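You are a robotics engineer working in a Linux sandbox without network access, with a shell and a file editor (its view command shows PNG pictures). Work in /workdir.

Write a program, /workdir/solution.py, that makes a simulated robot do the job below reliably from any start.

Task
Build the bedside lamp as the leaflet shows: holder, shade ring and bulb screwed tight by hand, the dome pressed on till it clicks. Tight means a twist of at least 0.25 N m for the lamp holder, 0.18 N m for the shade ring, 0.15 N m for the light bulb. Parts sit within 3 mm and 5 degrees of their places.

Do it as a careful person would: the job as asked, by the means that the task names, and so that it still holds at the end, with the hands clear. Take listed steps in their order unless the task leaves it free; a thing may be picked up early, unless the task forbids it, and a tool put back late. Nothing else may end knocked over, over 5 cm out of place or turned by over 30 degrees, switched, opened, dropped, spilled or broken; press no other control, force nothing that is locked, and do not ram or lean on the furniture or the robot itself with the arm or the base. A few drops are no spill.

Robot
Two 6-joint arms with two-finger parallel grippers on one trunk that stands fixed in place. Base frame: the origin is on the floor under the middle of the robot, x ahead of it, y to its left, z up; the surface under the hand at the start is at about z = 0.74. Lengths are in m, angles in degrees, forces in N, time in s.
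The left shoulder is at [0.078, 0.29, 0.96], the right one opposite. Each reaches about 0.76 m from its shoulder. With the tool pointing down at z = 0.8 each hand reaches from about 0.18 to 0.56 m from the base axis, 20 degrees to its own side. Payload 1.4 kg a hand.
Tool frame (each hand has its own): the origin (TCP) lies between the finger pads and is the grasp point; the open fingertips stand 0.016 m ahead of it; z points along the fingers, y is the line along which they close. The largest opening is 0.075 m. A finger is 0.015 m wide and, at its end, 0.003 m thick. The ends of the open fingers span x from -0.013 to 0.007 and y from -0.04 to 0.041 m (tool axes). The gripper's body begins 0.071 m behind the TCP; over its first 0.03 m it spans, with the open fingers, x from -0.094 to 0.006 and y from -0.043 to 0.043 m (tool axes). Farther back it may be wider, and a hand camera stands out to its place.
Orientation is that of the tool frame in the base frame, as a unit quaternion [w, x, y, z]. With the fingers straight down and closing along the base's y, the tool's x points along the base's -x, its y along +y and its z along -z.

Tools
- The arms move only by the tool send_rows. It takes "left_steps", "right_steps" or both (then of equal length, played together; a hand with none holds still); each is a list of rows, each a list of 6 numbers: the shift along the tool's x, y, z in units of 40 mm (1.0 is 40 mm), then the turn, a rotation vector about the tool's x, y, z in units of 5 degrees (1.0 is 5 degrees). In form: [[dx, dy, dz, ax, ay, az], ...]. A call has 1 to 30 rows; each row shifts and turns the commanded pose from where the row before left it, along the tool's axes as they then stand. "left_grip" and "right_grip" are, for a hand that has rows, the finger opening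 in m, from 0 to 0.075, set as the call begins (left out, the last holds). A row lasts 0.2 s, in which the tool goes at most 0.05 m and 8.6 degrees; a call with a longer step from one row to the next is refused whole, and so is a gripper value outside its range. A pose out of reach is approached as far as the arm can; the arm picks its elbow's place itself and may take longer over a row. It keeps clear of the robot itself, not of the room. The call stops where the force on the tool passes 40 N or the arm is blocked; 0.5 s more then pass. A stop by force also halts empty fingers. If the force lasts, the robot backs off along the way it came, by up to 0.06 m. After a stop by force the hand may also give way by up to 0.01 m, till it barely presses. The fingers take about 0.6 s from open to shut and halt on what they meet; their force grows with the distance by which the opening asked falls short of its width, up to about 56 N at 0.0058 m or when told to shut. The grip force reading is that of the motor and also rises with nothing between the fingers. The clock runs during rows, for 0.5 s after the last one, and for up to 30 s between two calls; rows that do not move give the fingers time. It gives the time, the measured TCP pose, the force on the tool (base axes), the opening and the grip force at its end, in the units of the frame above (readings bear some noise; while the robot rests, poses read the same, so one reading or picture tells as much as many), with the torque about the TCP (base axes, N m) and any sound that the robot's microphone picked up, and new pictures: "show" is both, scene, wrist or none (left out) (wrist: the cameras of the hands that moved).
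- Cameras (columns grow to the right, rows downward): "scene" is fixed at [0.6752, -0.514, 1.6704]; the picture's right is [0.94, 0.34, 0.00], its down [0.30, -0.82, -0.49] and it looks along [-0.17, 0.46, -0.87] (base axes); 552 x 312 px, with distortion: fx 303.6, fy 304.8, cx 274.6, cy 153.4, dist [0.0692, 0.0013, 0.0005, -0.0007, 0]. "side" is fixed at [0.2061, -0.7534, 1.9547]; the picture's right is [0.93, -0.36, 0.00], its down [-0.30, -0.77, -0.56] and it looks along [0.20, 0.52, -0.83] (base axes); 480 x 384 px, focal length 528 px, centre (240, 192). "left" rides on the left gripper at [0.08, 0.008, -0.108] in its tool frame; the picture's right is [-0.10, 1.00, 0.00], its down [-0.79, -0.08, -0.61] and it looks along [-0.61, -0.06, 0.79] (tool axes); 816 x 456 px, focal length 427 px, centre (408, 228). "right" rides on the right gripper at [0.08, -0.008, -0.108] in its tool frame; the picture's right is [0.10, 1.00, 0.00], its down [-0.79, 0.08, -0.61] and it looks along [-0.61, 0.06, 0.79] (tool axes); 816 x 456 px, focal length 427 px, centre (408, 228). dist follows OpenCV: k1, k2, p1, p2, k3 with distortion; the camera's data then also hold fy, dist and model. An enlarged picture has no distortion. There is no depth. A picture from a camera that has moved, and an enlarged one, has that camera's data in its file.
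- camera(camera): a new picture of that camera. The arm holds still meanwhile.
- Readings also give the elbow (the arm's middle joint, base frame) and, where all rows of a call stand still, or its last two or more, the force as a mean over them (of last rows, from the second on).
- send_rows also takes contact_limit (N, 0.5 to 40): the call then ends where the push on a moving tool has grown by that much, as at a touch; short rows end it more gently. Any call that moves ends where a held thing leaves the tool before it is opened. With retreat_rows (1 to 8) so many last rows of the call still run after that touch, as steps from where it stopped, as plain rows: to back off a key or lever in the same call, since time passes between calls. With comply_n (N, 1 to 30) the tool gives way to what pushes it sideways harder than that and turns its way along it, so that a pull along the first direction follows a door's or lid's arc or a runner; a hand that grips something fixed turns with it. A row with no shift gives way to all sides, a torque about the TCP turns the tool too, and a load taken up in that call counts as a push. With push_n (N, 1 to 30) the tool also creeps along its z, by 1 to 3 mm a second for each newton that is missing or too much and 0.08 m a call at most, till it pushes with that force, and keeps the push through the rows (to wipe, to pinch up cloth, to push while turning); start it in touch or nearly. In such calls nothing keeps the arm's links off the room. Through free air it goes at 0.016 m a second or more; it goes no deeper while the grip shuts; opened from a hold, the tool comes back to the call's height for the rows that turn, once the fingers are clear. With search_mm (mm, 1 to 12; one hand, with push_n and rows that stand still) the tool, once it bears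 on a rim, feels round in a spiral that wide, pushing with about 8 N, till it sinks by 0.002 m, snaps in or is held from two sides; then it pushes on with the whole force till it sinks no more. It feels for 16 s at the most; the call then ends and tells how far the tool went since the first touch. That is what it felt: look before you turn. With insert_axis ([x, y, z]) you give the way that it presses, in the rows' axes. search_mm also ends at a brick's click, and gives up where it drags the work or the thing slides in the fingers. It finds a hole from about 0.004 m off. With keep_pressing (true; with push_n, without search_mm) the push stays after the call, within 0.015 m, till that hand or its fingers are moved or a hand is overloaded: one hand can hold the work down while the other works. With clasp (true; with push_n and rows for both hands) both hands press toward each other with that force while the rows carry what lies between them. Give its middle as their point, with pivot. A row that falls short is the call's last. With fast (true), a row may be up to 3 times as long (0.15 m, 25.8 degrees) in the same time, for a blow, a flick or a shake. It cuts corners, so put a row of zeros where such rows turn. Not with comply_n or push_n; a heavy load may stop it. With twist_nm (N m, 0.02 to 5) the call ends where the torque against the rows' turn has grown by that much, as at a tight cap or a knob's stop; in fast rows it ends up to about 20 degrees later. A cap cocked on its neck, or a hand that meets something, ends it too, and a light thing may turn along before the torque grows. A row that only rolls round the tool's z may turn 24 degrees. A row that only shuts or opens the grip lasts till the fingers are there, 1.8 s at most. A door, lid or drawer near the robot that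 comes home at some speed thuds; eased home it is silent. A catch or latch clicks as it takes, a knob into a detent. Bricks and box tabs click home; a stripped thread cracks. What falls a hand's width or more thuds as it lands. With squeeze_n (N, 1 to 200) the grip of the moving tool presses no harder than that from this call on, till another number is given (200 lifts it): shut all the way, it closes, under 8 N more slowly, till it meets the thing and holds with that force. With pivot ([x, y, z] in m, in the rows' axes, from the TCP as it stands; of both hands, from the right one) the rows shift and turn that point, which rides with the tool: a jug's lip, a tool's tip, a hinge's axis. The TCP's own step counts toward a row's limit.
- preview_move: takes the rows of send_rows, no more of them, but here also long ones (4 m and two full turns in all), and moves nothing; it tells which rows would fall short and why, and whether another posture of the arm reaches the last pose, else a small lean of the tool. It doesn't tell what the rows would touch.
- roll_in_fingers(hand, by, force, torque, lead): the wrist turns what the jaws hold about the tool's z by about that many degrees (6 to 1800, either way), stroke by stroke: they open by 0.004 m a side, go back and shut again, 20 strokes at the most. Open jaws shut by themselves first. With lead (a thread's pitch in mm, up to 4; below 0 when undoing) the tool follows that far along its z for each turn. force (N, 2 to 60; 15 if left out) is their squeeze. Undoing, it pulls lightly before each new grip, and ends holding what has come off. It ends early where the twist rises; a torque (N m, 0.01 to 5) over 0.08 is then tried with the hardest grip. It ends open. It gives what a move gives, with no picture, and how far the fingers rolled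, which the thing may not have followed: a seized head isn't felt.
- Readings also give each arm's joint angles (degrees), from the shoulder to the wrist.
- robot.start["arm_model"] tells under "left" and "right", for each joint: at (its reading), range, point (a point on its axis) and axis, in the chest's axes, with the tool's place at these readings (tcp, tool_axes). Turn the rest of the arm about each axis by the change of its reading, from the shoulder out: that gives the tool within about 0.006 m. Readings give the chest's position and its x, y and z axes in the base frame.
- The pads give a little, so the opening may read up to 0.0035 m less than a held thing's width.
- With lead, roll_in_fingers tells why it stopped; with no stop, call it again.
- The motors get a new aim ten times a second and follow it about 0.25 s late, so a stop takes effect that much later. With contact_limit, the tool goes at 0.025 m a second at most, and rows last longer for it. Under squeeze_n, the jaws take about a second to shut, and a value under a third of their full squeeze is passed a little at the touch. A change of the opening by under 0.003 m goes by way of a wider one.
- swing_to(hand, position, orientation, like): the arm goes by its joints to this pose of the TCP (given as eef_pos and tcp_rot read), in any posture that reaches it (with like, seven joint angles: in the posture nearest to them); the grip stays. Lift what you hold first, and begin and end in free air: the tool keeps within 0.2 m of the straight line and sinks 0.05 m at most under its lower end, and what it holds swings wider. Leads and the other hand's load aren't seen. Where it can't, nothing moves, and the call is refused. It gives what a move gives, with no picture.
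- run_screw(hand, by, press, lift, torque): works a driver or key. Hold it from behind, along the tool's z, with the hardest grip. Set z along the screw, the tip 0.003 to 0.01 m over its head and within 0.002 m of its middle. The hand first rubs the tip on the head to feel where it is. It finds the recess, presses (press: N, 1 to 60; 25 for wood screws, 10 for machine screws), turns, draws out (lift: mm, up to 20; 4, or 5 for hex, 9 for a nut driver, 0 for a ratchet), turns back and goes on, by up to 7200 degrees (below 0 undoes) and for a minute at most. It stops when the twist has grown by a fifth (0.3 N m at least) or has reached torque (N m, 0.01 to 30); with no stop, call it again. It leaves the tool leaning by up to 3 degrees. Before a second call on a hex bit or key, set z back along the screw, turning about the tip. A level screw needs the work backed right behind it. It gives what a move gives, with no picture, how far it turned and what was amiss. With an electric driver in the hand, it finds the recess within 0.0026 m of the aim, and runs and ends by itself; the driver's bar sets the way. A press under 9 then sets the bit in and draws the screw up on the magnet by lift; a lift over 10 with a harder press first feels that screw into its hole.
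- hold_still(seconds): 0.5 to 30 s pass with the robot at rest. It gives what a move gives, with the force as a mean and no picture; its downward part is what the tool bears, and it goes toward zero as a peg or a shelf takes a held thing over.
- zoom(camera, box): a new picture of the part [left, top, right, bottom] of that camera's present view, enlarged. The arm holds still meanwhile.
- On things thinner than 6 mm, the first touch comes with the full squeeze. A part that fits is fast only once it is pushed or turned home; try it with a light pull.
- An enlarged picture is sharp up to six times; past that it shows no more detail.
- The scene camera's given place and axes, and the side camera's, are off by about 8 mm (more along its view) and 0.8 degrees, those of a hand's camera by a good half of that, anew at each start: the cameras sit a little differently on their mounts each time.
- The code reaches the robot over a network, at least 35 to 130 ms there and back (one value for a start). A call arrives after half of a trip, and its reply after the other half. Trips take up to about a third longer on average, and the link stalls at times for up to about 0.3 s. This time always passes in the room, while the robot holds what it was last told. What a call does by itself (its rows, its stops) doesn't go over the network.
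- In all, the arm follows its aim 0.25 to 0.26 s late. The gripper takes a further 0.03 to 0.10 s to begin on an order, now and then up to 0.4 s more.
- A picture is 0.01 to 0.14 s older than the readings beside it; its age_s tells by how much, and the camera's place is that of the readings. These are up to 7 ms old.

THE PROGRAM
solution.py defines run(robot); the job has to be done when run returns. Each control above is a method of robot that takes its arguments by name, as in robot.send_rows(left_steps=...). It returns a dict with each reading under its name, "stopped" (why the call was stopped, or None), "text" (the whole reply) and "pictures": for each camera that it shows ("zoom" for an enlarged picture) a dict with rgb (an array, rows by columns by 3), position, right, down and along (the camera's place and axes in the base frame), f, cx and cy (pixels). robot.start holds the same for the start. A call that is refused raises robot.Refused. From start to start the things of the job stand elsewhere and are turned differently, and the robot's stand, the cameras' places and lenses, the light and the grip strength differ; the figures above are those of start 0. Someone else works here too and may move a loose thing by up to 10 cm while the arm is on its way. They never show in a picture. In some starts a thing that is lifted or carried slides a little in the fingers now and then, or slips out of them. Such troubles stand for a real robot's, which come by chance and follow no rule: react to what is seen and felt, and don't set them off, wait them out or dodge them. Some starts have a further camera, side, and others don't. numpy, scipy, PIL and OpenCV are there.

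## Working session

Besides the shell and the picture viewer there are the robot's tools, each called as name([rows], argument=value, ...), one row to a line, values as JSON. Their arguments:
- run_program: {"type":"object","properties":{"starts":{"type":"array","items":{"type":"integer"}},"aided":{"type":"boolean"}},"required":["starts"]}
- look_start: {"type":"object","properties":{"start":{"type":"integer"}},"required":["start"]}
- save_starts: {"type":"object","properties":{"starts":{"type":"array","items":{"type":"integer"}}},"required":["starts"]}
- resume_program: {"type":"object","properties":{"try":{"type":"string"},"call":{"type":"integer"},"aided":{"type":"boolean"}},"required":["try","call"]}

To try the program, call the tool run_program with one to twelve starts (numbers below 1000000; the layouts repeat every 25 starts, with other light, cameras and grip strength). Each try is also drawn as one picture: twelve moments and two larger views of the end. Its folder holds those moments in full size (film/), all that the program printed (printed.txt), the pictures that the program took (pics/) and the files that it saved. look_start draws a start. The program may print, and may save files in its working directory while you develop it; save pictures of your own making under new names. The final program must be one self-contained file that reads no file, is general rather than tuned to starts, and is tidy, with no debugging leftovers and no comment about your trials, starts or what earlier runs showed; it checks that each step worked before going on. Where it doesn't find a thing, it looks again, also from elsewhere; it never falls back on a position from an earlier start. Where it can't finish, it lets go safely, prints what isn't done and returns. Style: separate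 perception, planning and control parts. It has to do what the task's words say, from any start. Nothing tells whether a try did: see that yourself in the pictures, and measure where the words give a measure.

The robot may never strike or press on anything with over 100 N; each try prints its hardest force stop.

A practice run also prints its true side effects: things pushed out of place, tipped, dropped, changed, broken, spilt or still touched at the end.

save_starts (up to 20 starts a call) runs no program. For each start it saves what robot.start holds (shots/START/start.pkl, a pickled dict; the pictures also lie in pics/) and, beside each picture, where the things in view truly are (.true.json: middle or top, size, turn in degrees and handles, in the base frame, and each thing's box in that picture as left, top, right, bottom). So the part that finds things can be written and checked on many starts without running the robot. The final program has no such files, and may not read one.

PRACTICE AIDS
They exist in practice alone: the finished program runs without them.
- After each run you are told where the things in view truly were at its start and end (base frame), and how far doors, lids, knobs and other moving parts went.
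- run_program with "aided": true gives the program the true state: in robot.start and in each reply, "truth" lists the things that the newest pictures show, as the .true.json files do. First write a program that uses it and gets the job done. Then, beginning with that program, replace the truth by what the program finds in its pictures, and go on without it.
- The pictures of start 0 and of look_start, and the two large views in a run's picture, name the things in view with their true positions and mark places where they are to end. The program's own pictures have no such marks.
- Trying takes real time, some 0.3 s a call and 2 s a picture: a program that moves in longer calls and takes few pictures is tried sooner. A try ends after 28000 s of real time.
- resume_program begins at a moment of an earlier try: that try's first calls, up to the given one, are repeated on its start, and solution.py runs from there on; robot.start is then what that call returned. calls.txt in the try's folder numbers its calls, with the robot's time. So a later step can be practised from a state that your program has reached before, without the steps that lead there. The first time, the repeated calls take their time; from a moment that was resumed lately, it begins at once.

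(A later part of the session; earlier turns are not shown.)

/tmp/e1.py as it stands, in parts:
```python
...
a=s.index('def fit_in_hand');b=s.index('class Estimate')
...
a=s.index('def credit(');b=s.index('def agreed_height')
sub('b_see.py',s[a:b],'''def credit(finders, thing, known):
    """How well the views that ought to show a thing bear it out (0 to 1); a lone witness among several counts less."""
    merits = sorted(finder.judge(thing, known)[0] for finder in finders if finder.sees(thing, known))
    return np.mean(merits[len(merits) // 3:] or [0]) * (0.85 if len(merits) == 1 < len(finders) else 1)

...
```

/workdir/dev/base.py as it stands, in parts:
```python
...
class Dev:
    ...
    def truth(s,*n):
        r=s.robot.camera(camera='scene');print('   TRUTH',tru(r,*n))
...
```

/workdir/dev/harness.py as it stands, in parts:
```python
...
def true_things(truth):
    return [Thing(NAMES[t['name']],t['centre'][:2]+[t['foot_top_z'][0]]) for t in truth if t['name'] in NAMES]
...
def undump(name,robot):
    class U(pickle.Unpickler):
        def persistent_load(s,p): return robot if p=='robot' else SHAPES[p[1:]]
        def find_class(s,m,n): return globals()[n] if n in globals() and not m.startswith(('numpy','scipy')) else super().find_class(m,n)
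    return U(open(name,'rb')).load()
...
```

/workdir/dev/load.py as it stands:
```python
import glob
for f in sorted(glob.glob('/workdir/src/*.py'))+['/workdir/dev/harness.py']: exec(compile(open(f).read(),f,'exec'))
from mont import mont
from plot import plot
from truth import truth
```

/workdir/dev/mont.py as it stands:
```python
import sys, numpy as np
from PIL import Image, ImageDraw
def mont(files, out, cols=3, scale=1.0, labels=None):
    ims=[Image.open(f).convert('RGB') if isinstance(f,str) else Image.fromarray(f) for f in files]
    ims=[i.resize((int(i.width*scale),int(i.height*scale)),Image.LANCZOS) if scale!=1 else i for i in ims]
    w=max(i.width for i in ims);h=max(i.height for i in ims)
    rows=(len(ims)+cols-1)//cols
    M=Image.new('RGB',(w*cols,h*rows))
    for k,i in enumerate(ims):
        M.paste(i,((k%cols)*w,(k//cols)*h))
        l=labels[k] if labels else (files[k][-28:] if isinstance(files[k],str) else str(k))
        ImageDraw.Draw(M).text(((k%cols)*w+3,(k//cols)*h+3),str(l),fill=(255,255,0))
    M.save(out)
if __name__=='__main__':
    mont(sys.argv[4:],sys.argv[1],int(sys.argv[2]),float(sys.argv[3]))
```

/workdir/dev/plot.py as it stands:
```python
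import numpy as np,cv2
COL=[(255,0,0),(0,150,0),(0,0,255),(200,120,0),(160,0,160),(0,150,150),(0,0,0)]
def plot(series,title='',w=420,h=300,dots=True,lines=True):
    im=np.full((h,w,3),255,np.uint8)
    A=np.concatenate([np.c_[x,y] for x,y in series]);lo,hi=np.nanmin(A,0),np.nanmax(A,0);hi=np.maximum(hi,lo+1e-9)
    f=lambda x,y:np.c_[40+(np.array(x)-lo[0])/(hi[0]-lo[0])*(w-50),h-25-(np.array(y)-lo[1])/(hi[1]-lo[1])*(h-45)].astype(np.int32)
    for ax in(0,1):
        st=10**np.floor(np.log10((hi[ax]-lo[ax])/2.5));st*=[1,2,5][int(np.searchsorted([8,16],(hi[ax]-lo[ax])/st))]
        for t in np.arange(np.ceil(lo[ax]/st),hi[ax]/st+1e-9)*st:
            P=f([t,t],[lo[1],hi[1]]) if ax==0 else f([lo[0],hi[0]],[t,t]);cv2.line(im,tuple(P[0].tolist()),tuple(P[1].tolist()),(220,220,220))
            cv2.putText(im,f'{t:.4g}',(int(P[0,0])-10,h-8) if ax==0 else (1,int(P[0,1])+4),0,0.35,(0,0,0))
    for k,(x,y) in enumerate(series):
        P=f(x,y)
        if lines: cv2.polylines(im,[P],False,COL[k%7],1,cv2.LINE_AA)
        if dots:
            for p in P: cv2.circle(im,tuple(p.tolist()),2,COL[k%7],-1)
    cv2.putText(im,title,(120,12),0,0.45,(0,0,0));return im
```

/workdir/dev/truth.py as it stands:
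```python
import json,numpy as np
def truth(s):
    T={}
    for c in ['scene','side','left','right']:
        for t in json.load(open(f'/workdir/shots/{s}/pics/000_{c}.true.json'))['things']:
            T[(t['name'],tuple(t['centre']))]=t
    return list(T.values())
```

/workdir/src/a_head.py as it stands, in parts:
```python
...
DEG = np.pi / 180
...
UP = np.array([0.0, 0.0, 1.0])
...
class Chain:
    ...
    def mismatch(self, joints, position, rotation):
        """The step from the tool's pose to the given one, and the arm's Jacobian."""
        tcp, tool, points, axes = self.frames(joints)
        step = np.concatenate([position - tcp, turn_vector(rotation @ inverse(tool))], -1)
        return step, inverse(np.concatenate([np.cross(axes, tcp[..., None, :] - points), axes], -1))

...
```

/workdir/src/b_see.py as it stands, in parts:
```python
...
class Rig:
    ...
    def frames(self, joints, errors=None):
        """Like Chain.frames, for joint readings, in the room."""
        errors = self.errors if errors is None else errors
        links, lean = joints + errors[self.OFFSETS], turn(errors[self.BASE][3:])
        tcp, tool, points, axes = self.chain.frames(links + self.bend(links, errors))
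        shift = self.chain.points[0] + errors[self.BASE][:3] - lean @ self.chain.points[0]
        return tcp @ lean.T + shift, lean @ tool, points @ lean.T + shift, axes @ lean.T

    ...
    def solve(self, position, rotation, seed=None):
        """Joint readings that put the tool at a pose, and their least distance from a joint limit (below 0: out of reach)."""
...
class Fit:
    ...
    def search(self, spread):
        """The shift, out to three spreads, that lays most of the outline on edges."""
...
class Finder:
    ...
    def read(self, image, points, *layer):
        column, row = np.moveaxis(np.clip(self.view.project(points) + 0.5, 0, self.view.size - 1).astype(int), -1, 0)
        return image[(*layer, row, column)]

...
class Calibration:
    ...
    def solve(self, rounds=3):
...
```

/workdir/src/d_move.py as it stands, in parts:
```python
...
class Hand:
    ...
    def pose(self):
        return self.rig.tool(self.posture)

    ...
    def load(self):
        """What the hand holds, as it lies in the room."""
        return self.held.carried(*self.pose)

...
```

```bash
cd /workdir && export OMP_NUM_THREADS=1 && cat > /tmp/t.py <<'E'
exec(open('/workdir/dev/load.py').read())
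import glob,re
X=[];Y=[];seen=set()
for f in sorted(glob.glob('/workdir/runs/04[0-3]_start*/job1.pkl')):
    s=int(re.search(r'start(\d+)',f).group(1))
    job=undump(f,None);Ts=true_things(truth(s%25))
    d=[min((t.position-u.position for u in Ts if u.name==t.name),key=length) for t in job.loose if any(u.name==t.name for u in Ts)]
    if len(d)<3: continue
    off=np.median(d,0)*[1,1,0]
    for h in job.hands:
        e=h.rig.errors
        out=[]
        for q in ([0,12,95,73,90,0],[0,35,75,60,90,0]):
            q=np.array(q)*DEG;a=h.rig.frames(q);b=h.rig.chain.frames(q);out.append((a[0]-b[0]-off)*1000)
        print(s,h.side[0],'frame',off[:2]*1000,'off',e[:6]/DEG,'shift',(e[18:21]-off)*1000,'err',*out)
        m=[1,1 if h.side=='left' else -1,1]
        X.append(np.r_[1,e[[0,1,2,3,4,5]]/DEG]);Y.append((e[18:21]-off)*1000*m)
X=np.array(X);Y=np.array(Y)
np.set_printoptions(precision=2)
for cols in ([0,4,5,6],[0,1,2,3,4,5,6]):
    B=np.linalg.lstsq(X[:,cols],Y,rcond=None)[0];print(B.T,(Y-X[:,cols]@B).std(0))
E
python /tmp/t.py
```

```text
1 l frame [-3.3 -1.8] off [ 0.1  0.5  0.   0.3  1.3 -1.5] shift [ 2.1 -3.8  0.2] err [-0.3  0.7  1.8] [-0.6  0.5  1. ]
1 r frame [-3.3 -1.8] off [-0.2  0.4  0.3  0.3 -0.8  1.8] shift [ 4.3 -3.1 -0.2] err [ 0.6 -0.7  0.5] [ 0.1 -1.1 -0.3]
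2 l frame [1.4 8.3] off [-0.2  0.4  0.5  2.1  0.4 -1.7] shift [ 9.1 -4.1  0.6] err [-2.8 -0.5  1.6] [-3.6 -0.1 -0.7]
2 r frame [1.4 8.3] off [ 0.   0.3  0.2 -1.7 -1.5 -0.2] shift [-4.2 -5.2 -0.4] err [ 1.6 -1.1 -1. ] [ 1.3 -1.  -0.4]
3 l frame [10.2  5.1] off [-0.2  0.1  0.2  3.6 -1.2  2.2] shift [17.8  3.8 -2.1] err [ 1.3 -0.4  1.7] [ 0.5  0.  -1.3]
3 r frame [10.2  5.1] off [ 0.4  0.3  0.4 -1.8  2.4 -1.3] shift [-5.4  4.1  0.9] err [-0.3 -2.   0.4] [-0.5 -0.9  1.2]
11 l frame [-9.8  1. ] off [-0.1  0.2  0.4  0.7  0.6 -0.4] shift [ 4.3 -2.4 -0.6] err [-1.3  0.   0.9] [-1.5  0.3  0.4]
11 r frame [-9.8  1. ] off [-0.2 -0.1  0.1  2.  -0.6  0.1] shift [ 9.6 -2.  -4.5] err [ 0.2 -1.3  1.2] [ 0.4 -1.5  1.1]
13 l frame [14.9 -2.4] off [ 0.7  0.3 -0.   0.3  2.6 -1. ] shift [ 0.7 -4.4 -2.3] err [-0.8  0.5  1.7] [-0.7 -1.1  2. ]
13 r frame [14.9 -2.4] off [ 0.2  0.1  0.  -1.4 -0.7 -0.8] shift [-3.9 -3.4  1.9] err [ 1.4 -1.2  0.1] [ 0.6 -0.4 -0.3]
17 l frame [-1.5  6.5] off [-0.  -0.3  0.1  6.9 -0.   0.2] shift [22.8 -1.3 -9.1] err [-5.9 -1.5 -0.7] [-6.8 -1.5 -5.4]
17 r frame [-1.5  6.5] off [ 0.3  0.2  0.2 -3.9 -1.3 -3.6] shift [-12.1  -5.8   2.5] err [ 3.4 -3.2  0.4] [ 3.3 -2.4  2.6]
4 l frame [-11.9   8.2] off [ 0.1  0.3 -0.1 -1.8 -0.4 -1. ] shift [-7.   1.   0.6] err [0.2 0.4 0.4] [-0.1  0.1  1.1]
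4 r frame [-11.9   8.2] off [ 0.4  0.1 -0.   3.4  0.4  3.7] shift [14.8 -2.3 -4.3] err [0.2 0.8 0.5] [-0.4  1.9 -2. ]
5 l frame [-6.9 -2.8] off [ 0.8  0.2 -0.1 -0.8  2.7  2.2] shift [-1.2 -0.1 -2.8] err [ 1.9  2.1 -0. ] [ 2. -0.  1.]
5 r frame [-6.9 -2.8] off [0.6 0.2 0.5 3.6 2.  1.9] shift [18.6  0.9 -4.8] err [ 0.4 -0.8 -0.2] [-0.1  0.7 -2.5]
9 l frame [-2.8 -4.9] off [ 0.1  0.1 -0.1  1.4 -0.1  5.1] shift [ 5.7  4.2 -3.7] err [-0.1 -0.7 -0. ] [-0.3 -1.  -0.7]
9 r frame [-2.8 -4.9] off [ 0.   0.6  0.3  0.9  0.4 -3.1] shift [6.2 2.1 0.4] err [ 0.4 -1.2  1.2] [-0.3 -1.1 -0.3]
11 l frame [-9.1  1. ] off [-0.   0.2  0.5  0.5  0.6 -0.4] shift [ 4.  -2.3  0.2] err [-0.9 -0.1  0.8] [-1.2  0.1  0.2]
11 r frame [-9.1  1. ] off [-0.1  0.2  0.5  1.  -0.2  0.2] shift [ 7.2 -2.  -0.7] err [ 0.1 -1.9  0.2] [-0.4 -1.9 -0.8]
14 l frame [11.9 -5.4] off [ 0.   0.4 -0.1 -3.8 -0.3 -0.7] shift [-14.4  -0.3  -0.2] err [ 1.  -0.7 -0.9] [ 0.8 -0.9  1.1]
14 r frame [11.9 -5.4] off [-0.4  0.3 -0.1  0.3 -1.3  1.6] shift [ 2.  -1.5 -3.5] err [0.5 1.4 0.4] [0.5 0.4 0.8]
15 l frame [6.8 0. ] off [-0.2  0.3  0.7  0.6  1.   1.2] shift [ 3.1 -2.3 -0.8] err [-3.3  0.5  0.2] [-3.5  0.8  0. ]
15 r frame [6.8 0. ] off [-0.1  0.3 -0.1 -4.2 -2.  -4.1] shift [-15.6  -1.5   0.1] err [2.1 0.5 0.8] [2.4 0.  4. ]
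16 l frame [10.   6.9] off [-0.5  0.3  0.1 -3.8 -2.   1.2] shift [-15.8   4.    2.6] err [-1.  -0.2  1. ] [-1.3  1.   3.1]
16 r frame [10.   6.9] off [-0.1  0.3  0.  -2.1 -1.4 -0.6] shift [-7.7 -3.4  0.8] err [ 0.6 -0.3  0.4] [ 0.3 -0.6  1.2]
17 l frame [-2.3  6.1] off [ 0.1 -0.3  0.3  6.6  0.2  0.3] shift [24.2 -1.  -8.5] err [-4.7 -1.  -1.1] [-5.6 -1.2 -5.7]
17 r frame [-2.3  6.1] off [ 0.4  0.2 -0.1 -3.6 -1.4 -3.5] shift [-10.9  -5.7   0.6] err [ 4.7 -2.3  0.5] [ 4.8 -1.3  2.9]
20 l frame [-2.1  2.6] off [-0.1 -0.2  0.2  1.9  1.2  1.5] shift [ 2.1 -3.8 -4.2] err [-6.8 -0.7 -0.3] [-6.9 -0.6 -1. ]
20 r frame [-2.1  2.6] off [-0.2  0.  -0.1 -0.9 -2.8 -0.4] shift [-3.4 -7.3 -1.6] err [ 0.1 -0.5  0.5] [-0.  -1.3  1.3]
21 l frame [-5.6 -0.3] off [-0.1  0.2  0.3  1.5  0.4 -1.7] shift [ 7.4 -2.  -2.6] err [-0.7  0.9 -0.1] [-1.   1.  -1.2]
21 r frame [-5.6 -0.3] off [-0.   0.4 -0.2 -4.5 -0.6 -2.2] shift [-17.5   1.1   5. ] err [1.9 0.7 2.1] [1.3 0.9 3.6]
24 l frame [-3.7 -4.6] off [ 0.3  0.4  0.2 -0.5  0.7  2. ] shift [ 1.3  1.8 -1.8] err [1.7 0.5 0.1] [ 1.7 -0.3  0.6]
24 r frame [-3.7 -4.6] off [0.1 0.1 0.3 4.7 1.7 0.3] shift [21.8  2.7 -6. ] err [ 0.1 -1.5 -0.7] [-0.7 -1.1 -4.2]
4 l frame [-11.7   8. ] off [-0.   0.1  0.  -1.7 -0.5 -1. ] shift [-7.2  1.1  0. ] err [-0.2  0.6  0.6] [-0.4  0.6  1.6]
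4 r frame [-11.7   8. ] off [0.3 0.2 0.1 3.3 0.4 3.6] shift [14.3 -2.  -3.6] err [-0.3  0.6  0.6] [-1.   1.5 -2.1]
9 l frame [-2.8 -5. ] off [ 0.   0.   0.1  1.3 -0.1  5. ] shift [ 5.7  3.2 -2.9] err [-0.4 -1.1  0.4] [-0.5 -1.1  0. ]
9 r frame [-2.8 -5. ] off [-0.1  0.8  0.7  0.5  0.6 -3.1] shift [5.8 3.4 2.4] err [ 0.2 -0.8  0.9] [-0.7 -0.9 -0.7]
17 l frame [0.9 8.4] off [-0.  -0.3  0.2  6.8  0.   0.3] shift [19.9 -3.  -7.4] err [-9.6 -3.2  1. ] [-10.4  -3.   -3.6]
17 r frame [0.9 8.4] off [ 0.3  0.1 -0.2 -3.7 -1.4 -3.7] shift [-15.8  -7.9   0.6] err [ 0.7 -5.4  0.2] [ 0.6 -4.5  2.5]
40 l frame [-12.1   5.6] off [-0.3  0.4  0.7  0.5  0.9  1.3] shift [ 1.2 -3.  -1. ] err [-5.3  0.   0.5] [-5.3  0.6  0.4]
40 r frame [-12.1   5.6] off [-0.1  0.3  0.1 -4.5 -1.9 -4.1] shift [-16.5  -1.8   1.8] err [1.4 0.1 1. ] [ 1.4 -0.3  4.1]
[[ 0.97  3.65  0.32  0.06]
 [ 0.65 -0.31 -1.91  0.56]
 [-1.19 -0.82  0.16 -0.17]] [2.17 1.86 1.53]
[[-1.47  5.82  6.19  4.81  3.96 -1.19  0.22]
 [-0.05  8.15 -0.57  2.38 -0.21 -3.16  0.62]
 [-2.32 -0.56  3.57  2.36 -0.72 -0.14 -0.1 ]] [1.49 0.99 1.14]
```

```bash
cd /workdir && export OMP_NUM_THREADS=1 && grep -B12 -A3 "^TROUBLE dome" runs/043_start23/log.txt | cut -c1-260; echo; grep -B22 -A2 "^TROUBLE bead a pose" runs/043_start40/log.txt | cut -c1-300; grep -B14 "^TROUBLE dome" runs/043_start15/log.txt | cut -c1-260; cat > /tmp/t.py <<'E'
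exec(open('/workdir/dev/load.py').read())
for f in ('043_start15/job1','043_start40/job2'):
    job=undump(f'/workdir/runs/{f}.pkl',None)
    for h in job.hands: print(f,h.side,h.joints/DEG,h.aim/DEG,h.rig.chain.solve(*h.pose,h.joints)[0]/DEG,h.pose[0]*1000)
E
python /tmp/t.py
```

```text
    tw -377 0.23 [ 0.7  1.  -0.2] [-0.1  2.7  1.4  1.9 -1.8 -1.9] t 1573.7 F [1.1, -3.3, 7.2] M [0.12, -0.15, 0.31] gap 0.043  foot [436.  52. 740.] tilt 0 yaw 152.0; bulb [436.  52. 892.] tilt 0 yaw 97.0
    tw -380 0.39 [ 0.3  0.3 -0.5] [ 0.   2.4  2.2  1.2 -1.6 -3.1] t 1574.8 F [-5.9, 3.4, 9.7] M [-0.15, -0.09, 0.47] gap 0.0431  foot [436.  52. 740.] tilt 0 yaw 152.0; bulb [436.  52. 892.] tilt 0 yaw 96.0
    tw -383 0.45 [ 0.4  0.2 -1.1] [ 0.   2.3  2.   1.3 -1.4 -3.6] t 1575.9 F [1.2, -2.3, 8.8] M [-0.1, 0.07, 0.53] gap 0.0431  foot [436.  52. 740.] tilt 0 yaw 152.0; bulb [436.  52. 892.] tilt 0 yaw 94.0
  stroke 17 z 151.9 24 24 23 39 45 [ 0.4  0.2 -1.1] t 1575.9 bulb [436.  52. 892.] tilt 0 yaw 94.0
  lamp [-0.8 -1.5  0.4] 0.72 461
  height bulb (array([ 0.5, -0.3, -0.4]), np.float64(0.89), 105) 0.65 358
SEAT bulb -0.45 t 1581.5 foot [436.  52. 740.] tilt 0 yaw 152.0; bulb [436.  52. 892.] tilt 0 yaw 94.0
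REACH dome right cost 0.0 q [-19.7  21.8 113.8   4.1  91.5  -2.8] t 1586.9
  refit dome [ 0.8 -0.3 -0.9] 0.87 210
  refit dome [0.3 0.5 0.9] 0.91 228
  at [ 1.6 -0.3 -0. ] t 1599.2 F [-2.9, 0.3, -0.7] M [-0.01, -0.03, -0.06] gap 0.037 
  gap t 1601.4 F [-2.9, 2.0, 1.5] M [0.02, -0.05, -0.02] gap 0.0226 
TROUBLE dome the fingers missed the dome t 1581.5 1603.6 ['build:2188', 'perform:2137', 'pick:1828', 'lift:1848', 'take:1820']
  lamp [ 0.1 -1.4 -0.3] 0.69 372
  lamp [ 0.5  0.8 -0.9] 0.79 458
  lamp [-0.9 -0.3 -0.4] 0.66 514

  CREEP left [-0.3  0.   0.  -0.2  0.4  0.   0. ]
credit [('ring', 0.9), ('dome', 1.0), ('collar', 0.81), ('shade', 0.87), ('stand', 0.92), ('holder', 0.82), ('bulb', 0.85), ('spacer', 0.83)]
STOCK missing [] ring[-11.2   5.4   0. ] dome[-9.4  5.1  0. ] collar[-14.5   7.1   0. ] shade[-12.1   6.4   0. ] stand[-11.3   5.7   0. ] holder[-12.7   5.5   0. ] bulb[-12.1   5.4   0. ] spacer[-14.2   7.    0. ] bead[-114.1  -16.8    0. ] foot[-122.8  -68.1    0. ] cover[163.2  95.9   2. ] collar[
  CREEP left [-0.1 -0.2  0.  -0.3  0.1  0.   0.1]
  CREEP right [0.1 0.  0.  0.2 0.1 0.1 0. ]
REACH bead left cost 4.8 q [ 34.8  42.2 101.7  64.3  76.9  17.9] t 634.4
  refit bead [-0.7 -0.1 -0.9] 0.79 114
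  refit bead [-0.6 -0.4 -0.6] 0.65 124
  at [-0.2  1.1  0.3] t 639.6 F [-0.9, 1.6, 1.5] M [0.02, 0.01, -0.02] gap 0.062 
  up [ 2.9 -2.4 35.5] strain [ 0.6 -0.5  0.1  0.1 -0.2  0.3] t 645.1 F [0.3, 0.3, -2.3] M [-0.02, -0.07, 0.02] gap 0.0391 
  inhand [ 1.  -0.4 -0.3] [ 0.5 -0.5  0.3] sup 0.74 117 gap 39.1
REACH bead right cost 0.0 q [ 56.6  34.  105.4  18.3  78.3 -20.1] t 679.7
  refit bead [-0.   0.3  0.1] 0.9 125
  refit bead [ 0.3  0.3 -0.6] 0.81 140
  at [-0.6 -0.6  1. ] t 691.5 F [-1.6, -3.0, 0.7] M [0.01, -0.03, -0.03] gap 0.0618 
  up [-2.3 -2.8 33.8] strain [-1.1  0.1 -1.6  0.9 -0.1  0.2] t 697.6 F [-0.7, -1.4, -2.2] M [0.02, 0.01, -0.02] gap 0.0389 
  inhand [-0.1 -0.1 -0.6] [ 0.9 -2.9 -0.5] sup 0.79 106 gap 38.9
MATE bead [47.3 56.5 40.1 60.4 89.7  4.5]
  inhand [-0.  -0.1 -0.2] [-1.3 -2.1  0.6] sup 0.87 121 gap 38.9
    view own [-3.3 -5.3 13.5] sup 0.87 121 0.7 207 tilt [-0.2 -2. ] => [-3.3 -5.4 13.6] +- [0.9 1.2 1. ] true [-4. -7. 14.]
  CREEP right [-0.1 -0.1  0.   0.2 -0.2 -0.1  0.4]
    view obs [-3.6 -7.4 15.9] sup 0.5 54 0.79 357 tilt [-0.2 -2. ] => [-4.3 -7.  15.4] +- [0.3 0.3 0.2] true [-3. -8. 14.]
TROUBLE bead a pose is out of the right arm's reach t 708.8 702.2 ['build:2188', 'perform:2138', 'lead_in:2012', 'slide:1415']
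  CREEP right [ 0.  -0.2  0.  -0.1  0.   0.   0. ]
  lamp [0. 0. 0.] 0.0 0
    view obs [-0.9 -0.8 -3.2] sup 0.92 143 0.67 415 tilt [ 0.7 -0.3] => [-0.4 -0.9 -3.1] +- [0.4 0.2 0.2] true [ 0. -1. -5.]
  down [ 0.7 -0.3  1.6] t 1592.1 F [4.1, 4.3, 1.6] M [-0.02, 0.07, -0.01] gap 0.0143  dome [424. 115. 924.] tilt 1 yaw 6.0
  drop 1.0
  press [429.6 115.  922.1] [-0.3  0.3] [-0.1  0.8  0.4  0.9 -0.1  0.2] t 1593.5 F [2.9, 3.1, 2.8] M [-0.02, 0.14, -0.03] gap 0.0143  foot [423. 115. 740.] tilt 0 yaw -91.0; shade [424. 115. 888.] tilt 0 yaw 70.0; dome [423. 115. 922.] tilt 1 yaw 6.0
  press [430.4 115.1 921.8] [-0.7  0.1] [-0.1  2.1  0.6  2.9 -0.2  0.3] t 1594.9 F [1.5, 2.3, 5.5] M [-0.03, 0.23, -0.01] gap 0.0143  foot [423. 115. 740.] tilt 0 yaw -91.0; shade [424. 115. 888.] tilt 0 yaw 70.0; dome [423. 115. 921.] tilt 1 yaw 6.0
  press [430.3 115.4 922.1] [-0.7  0.1] [-0.1  3.2  1.5  4.3 -0.3  0.3] t 1596.3 F [1.9, 1.1, 6.5] M [0.0, 0.2, 0.04] gap 0.0143  foot [423. 115. 740.] tilt 0 yaw -91.0; shade [424. 115. 888.] tilt 0 yaw 70.0; dome [423. 115. 921.] tilt 0 yaw 6.0
  press [431.  115.9 921.8] [-1. -0.] [-0.1  4.4  1.9  6.3 -0.4  0.4] t 1597.8 F [2.1, 0.4, 9.5] M [0.04, 0.15, 0.07] gap 0.0143  foot [423. 115. 740.] tilt 0 yaw -91.0; shade [424. 115. 888.] tilt 0 yaw 70.0; dome [423. 116. 922.] tilt 0 yaw 6.0
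  press [431.5 116.3 921.9] [-1.2 -0.1] [-0.1  5.6  2.5  8.1 -0.4  0.6] t 1599.2 F [-0.2, -1.6, 12.0] M [0.06, 0.13, 0.02] gap 0.0143  foot [423. 115. 740.] tilt 0 yaw -91.0; shade [424. 115. 888.] tilt 0 yaw 70.0; dome [424. 116. 922.] tilt 0 yaw 6.0
  press [431.9 115.7 921.1] [-1.3  0. ] [-0.1  6.7  3.4  9.4 -0.5  0.7] t 1600.6 F [-1.2, -2.7, 14.6] M [0.02, 0.08, 0.0] gap 0.0143  foot [423. 115. 740.] tilt 0 yaw -91.0; shade [424. 115. 888.] tilt 0 yaw 70.0; dome [424. 116. 922.] tilt 0 yaw 6.0
  TEXT 1602.5 heard: snap | stopped in row 4 (right hand): the arm was blocked; the commanded pose is now the measured onestopped in row 4 (right hand): the arm was blocked; the commanded pose is now the measured one
  pressed True [430.8 117.1 919. ] t 1602.5 F [-1.0, -2.9, 2.4] M [0.28, -0.02, 0.03] gap 0.0143 stopped in row 4 (right hand): the arm was blocked; the commanded pose is now thheard: snap | stops so far: 1 foot [423. 115. 740.] tilt 0 yaw -91.0; shade [424. 1
  lamp [-0.6  2.1 -1.5] 0.85 196
  height dome None 0.0 0
  TEXT 1612.6 left hand out of reach, approached as far as the arm can: row 15 (row 15: the arm can't take that pose from this posture; short by 0.018 m and 5.0 degrees)
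TROUBLE dome the left arm was stopped on its way t 1612.6 1607.9 ['build:2188', 'perform:2160', 'check_seat:2122', 'sight_from_side:1719', 'watch:1973', 'goto:1768']
043_start15/job1 left [ 66.2 -56.  103.   60.1 121.6  17.5] [ 66.2 -56.  103.   60.1 121.6  17.5] [ 72.3 -55.3 103.9  60.6 128.7  19.6] [ 189.1  199.9 1208. ]
043_start15/job1 right [47.6 23.4 75.4 33.9 91.3  3.7] [47.5 21.5 74.8 33.8 90.9  3.7] [48.8 22.  77.6 29.5 90.9 -0.4] [ 410.7   96.6 1037.8]
043_start40/job2 left [ -9.9 -27.  140.7  37.9  50.9 -51.7] [ -9.2 -28.1 141.6  37.4  49.8 -52.3] [-12.2 -30.6 142.8  41.3  51.  -52.2] [283.  268.9 936.4]
043_start40/job2 right [47.1 56.6 36.3 64.8 89.9  4.4] [45.8 59.3 31.9 66.7 90.2  5.3] [50.1 49.6 49.3 54.8 90.   2.4] [404.5 115.5 918. ]
```

```bash
cd /workdir && export OMP_NUM_THREADS=1 && cp -r src dev/src_old4 && cat > /tmp/t.py <<'E'
exec(open('/workdir/dev/load.py').read())
job=undump(f'/workdir/runs/043_start15/job1.pkl',None)
c=job.hands[0].rig.chain
for q in ([66.2,-56,103,60.1,121.6,17.5],[-9.9,-27,140.7,37.9,50.9,-51.7],[-50,-5,110,50,90,0],[0,0,85,50,90,0],[28.5,11.5,95.9,72.2,89.3,28.3],[0,-30,110,50,90,0]):
    tcp,tool,P,A=c.frames(np.array(q)*DEG)
    radial=np.cross(A[1],UP)
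    print(q,(P-P[0])@radial*1000,np.linalg.svd(c.mismatch(np.array(q)*DEG,tcp,tool)[1]*np.array([1,1,1,.2,.2,.2])[:,None])[1][-1]*1000)
E
python /tmp/t.py; grep -n "STRETCHED\|\.solve(" src/*.py | grep -v linalg | cut -c1-200; cat dev/ed.py
```

```text
[66.2, -56, 103, 60.1, 121.6, 17.5] [   0.    20.  -198.9  -60.5   21.8   38.9] 5.5365207595771
[-9.9, -27, 140.7, 37.9, 50.9, -51.7] [  0.   20.  -99.9 148.7 218.6 196.8] 69.08661369372062
[-50, -5, 110, 50, 90, 0] [  0.   20.   -3.  249.2 316.2 295.3] 91.41882646186065
[0, 0, 85, 50, 90, 0] [  0.   20.   20.  258.9 339.1 336.1] 69.84057482346572
[28.5, 11.5, 95.9, 72.2, 89.3, 28.3] [  0.   20.   72.6 324.4 364.4 325.1] 90.58528452028365
[0, -30, 110, 50, 90, 0] [   0.    20.  -112.   118.9  201.   202.6] 78.07007378505553
src/b_see.py:60:        links, reached = self.chain.solve((position - self.base) @ lean + self.chain.points[0], lean.T @ rotation, None if seed is None else seed + offsets)
src/c_plan.py:45:    return max(poses, key=lambda pose: min(rig.solve(*pose)[1], 3 * DEG))
src/c_plan.py:55:STRETCHED = 23 * DEG
src/c_plan.py:98:        joints, room = rig.solve(position, tool_axes(way + outward * swing * DEG, max(pitch, 0)))
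src/c_plan.py:186:                via, room = self.rig.solve(tcp + UP * up + back * inward, tipped(self.rig, tcp, tool, tip * DEG), joints)
src/c_plan.py:187:                if room > 3 * DEG and via[2] > STRETCHED:
src/c_plan.py:214:        solved = [self.rig.solve(*grasp.poses(stop, spins)) for stop in stops]
src/c_plan.py:216:        room = np.minimum(room, (joints[..., 2].min(1) - STRETCHED) / 2)
src/c_plan.py:233:            joints, room = self.rig.solve(*grasp.poses(stop, spins))
src/c_plan.py:234:            free &= (room > 5 * DEG) & (joints[:, 2] > STRETCHED + 12 * DEG)
src/c_plan.py:246:        joints, room = self.rig.solve(eyes - rotations @ self.rig.eye, rotations)
src/c_plan.py:248:        for k in sorted(np.flatnonzero((room > 3 * DEG) & (joints[:, 2] > STRETCHED + 8 * DEG)), key=lambda k: -merit[k]):
src/c_plan.py:288:        node = np.clip(node, limits[0] + 4 * DEG + np.eye(6)[2] * STRETCHED, limits[1] - 4 * DEG)
src/d_move.py:161:        joints, room = self.rig.solve(here + share * (position - here), turn(share * twist) @ now, self.joints)
src/d_move.py:178:        joints, room = self.rig.solve(positions + np.outer(spins - first, thing.axis) * lead / (2 * np.pi), rotations)
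src/e_job.py:138:        self.calibration.solve(6)
src/e_job.py:146:        self.calibration.solve(rounds)
src/e_job.py:285:        self.goto(hand, hand.rig.solve(*standoff(hand.rig, *grasp.poses(guess, spin)))[0], grip=grasp.opening, rest=3)
def sub(f,a,b,n=1):
    f='/workdir/src/'+f if '/' not in f else f
    s=open(f).read();assert s.count(a)>=1,('missing',a);assert n==0 or s.count(a)==n,('count',s.count(a),a);open(f,'w').write(s.replace(a,b))
```

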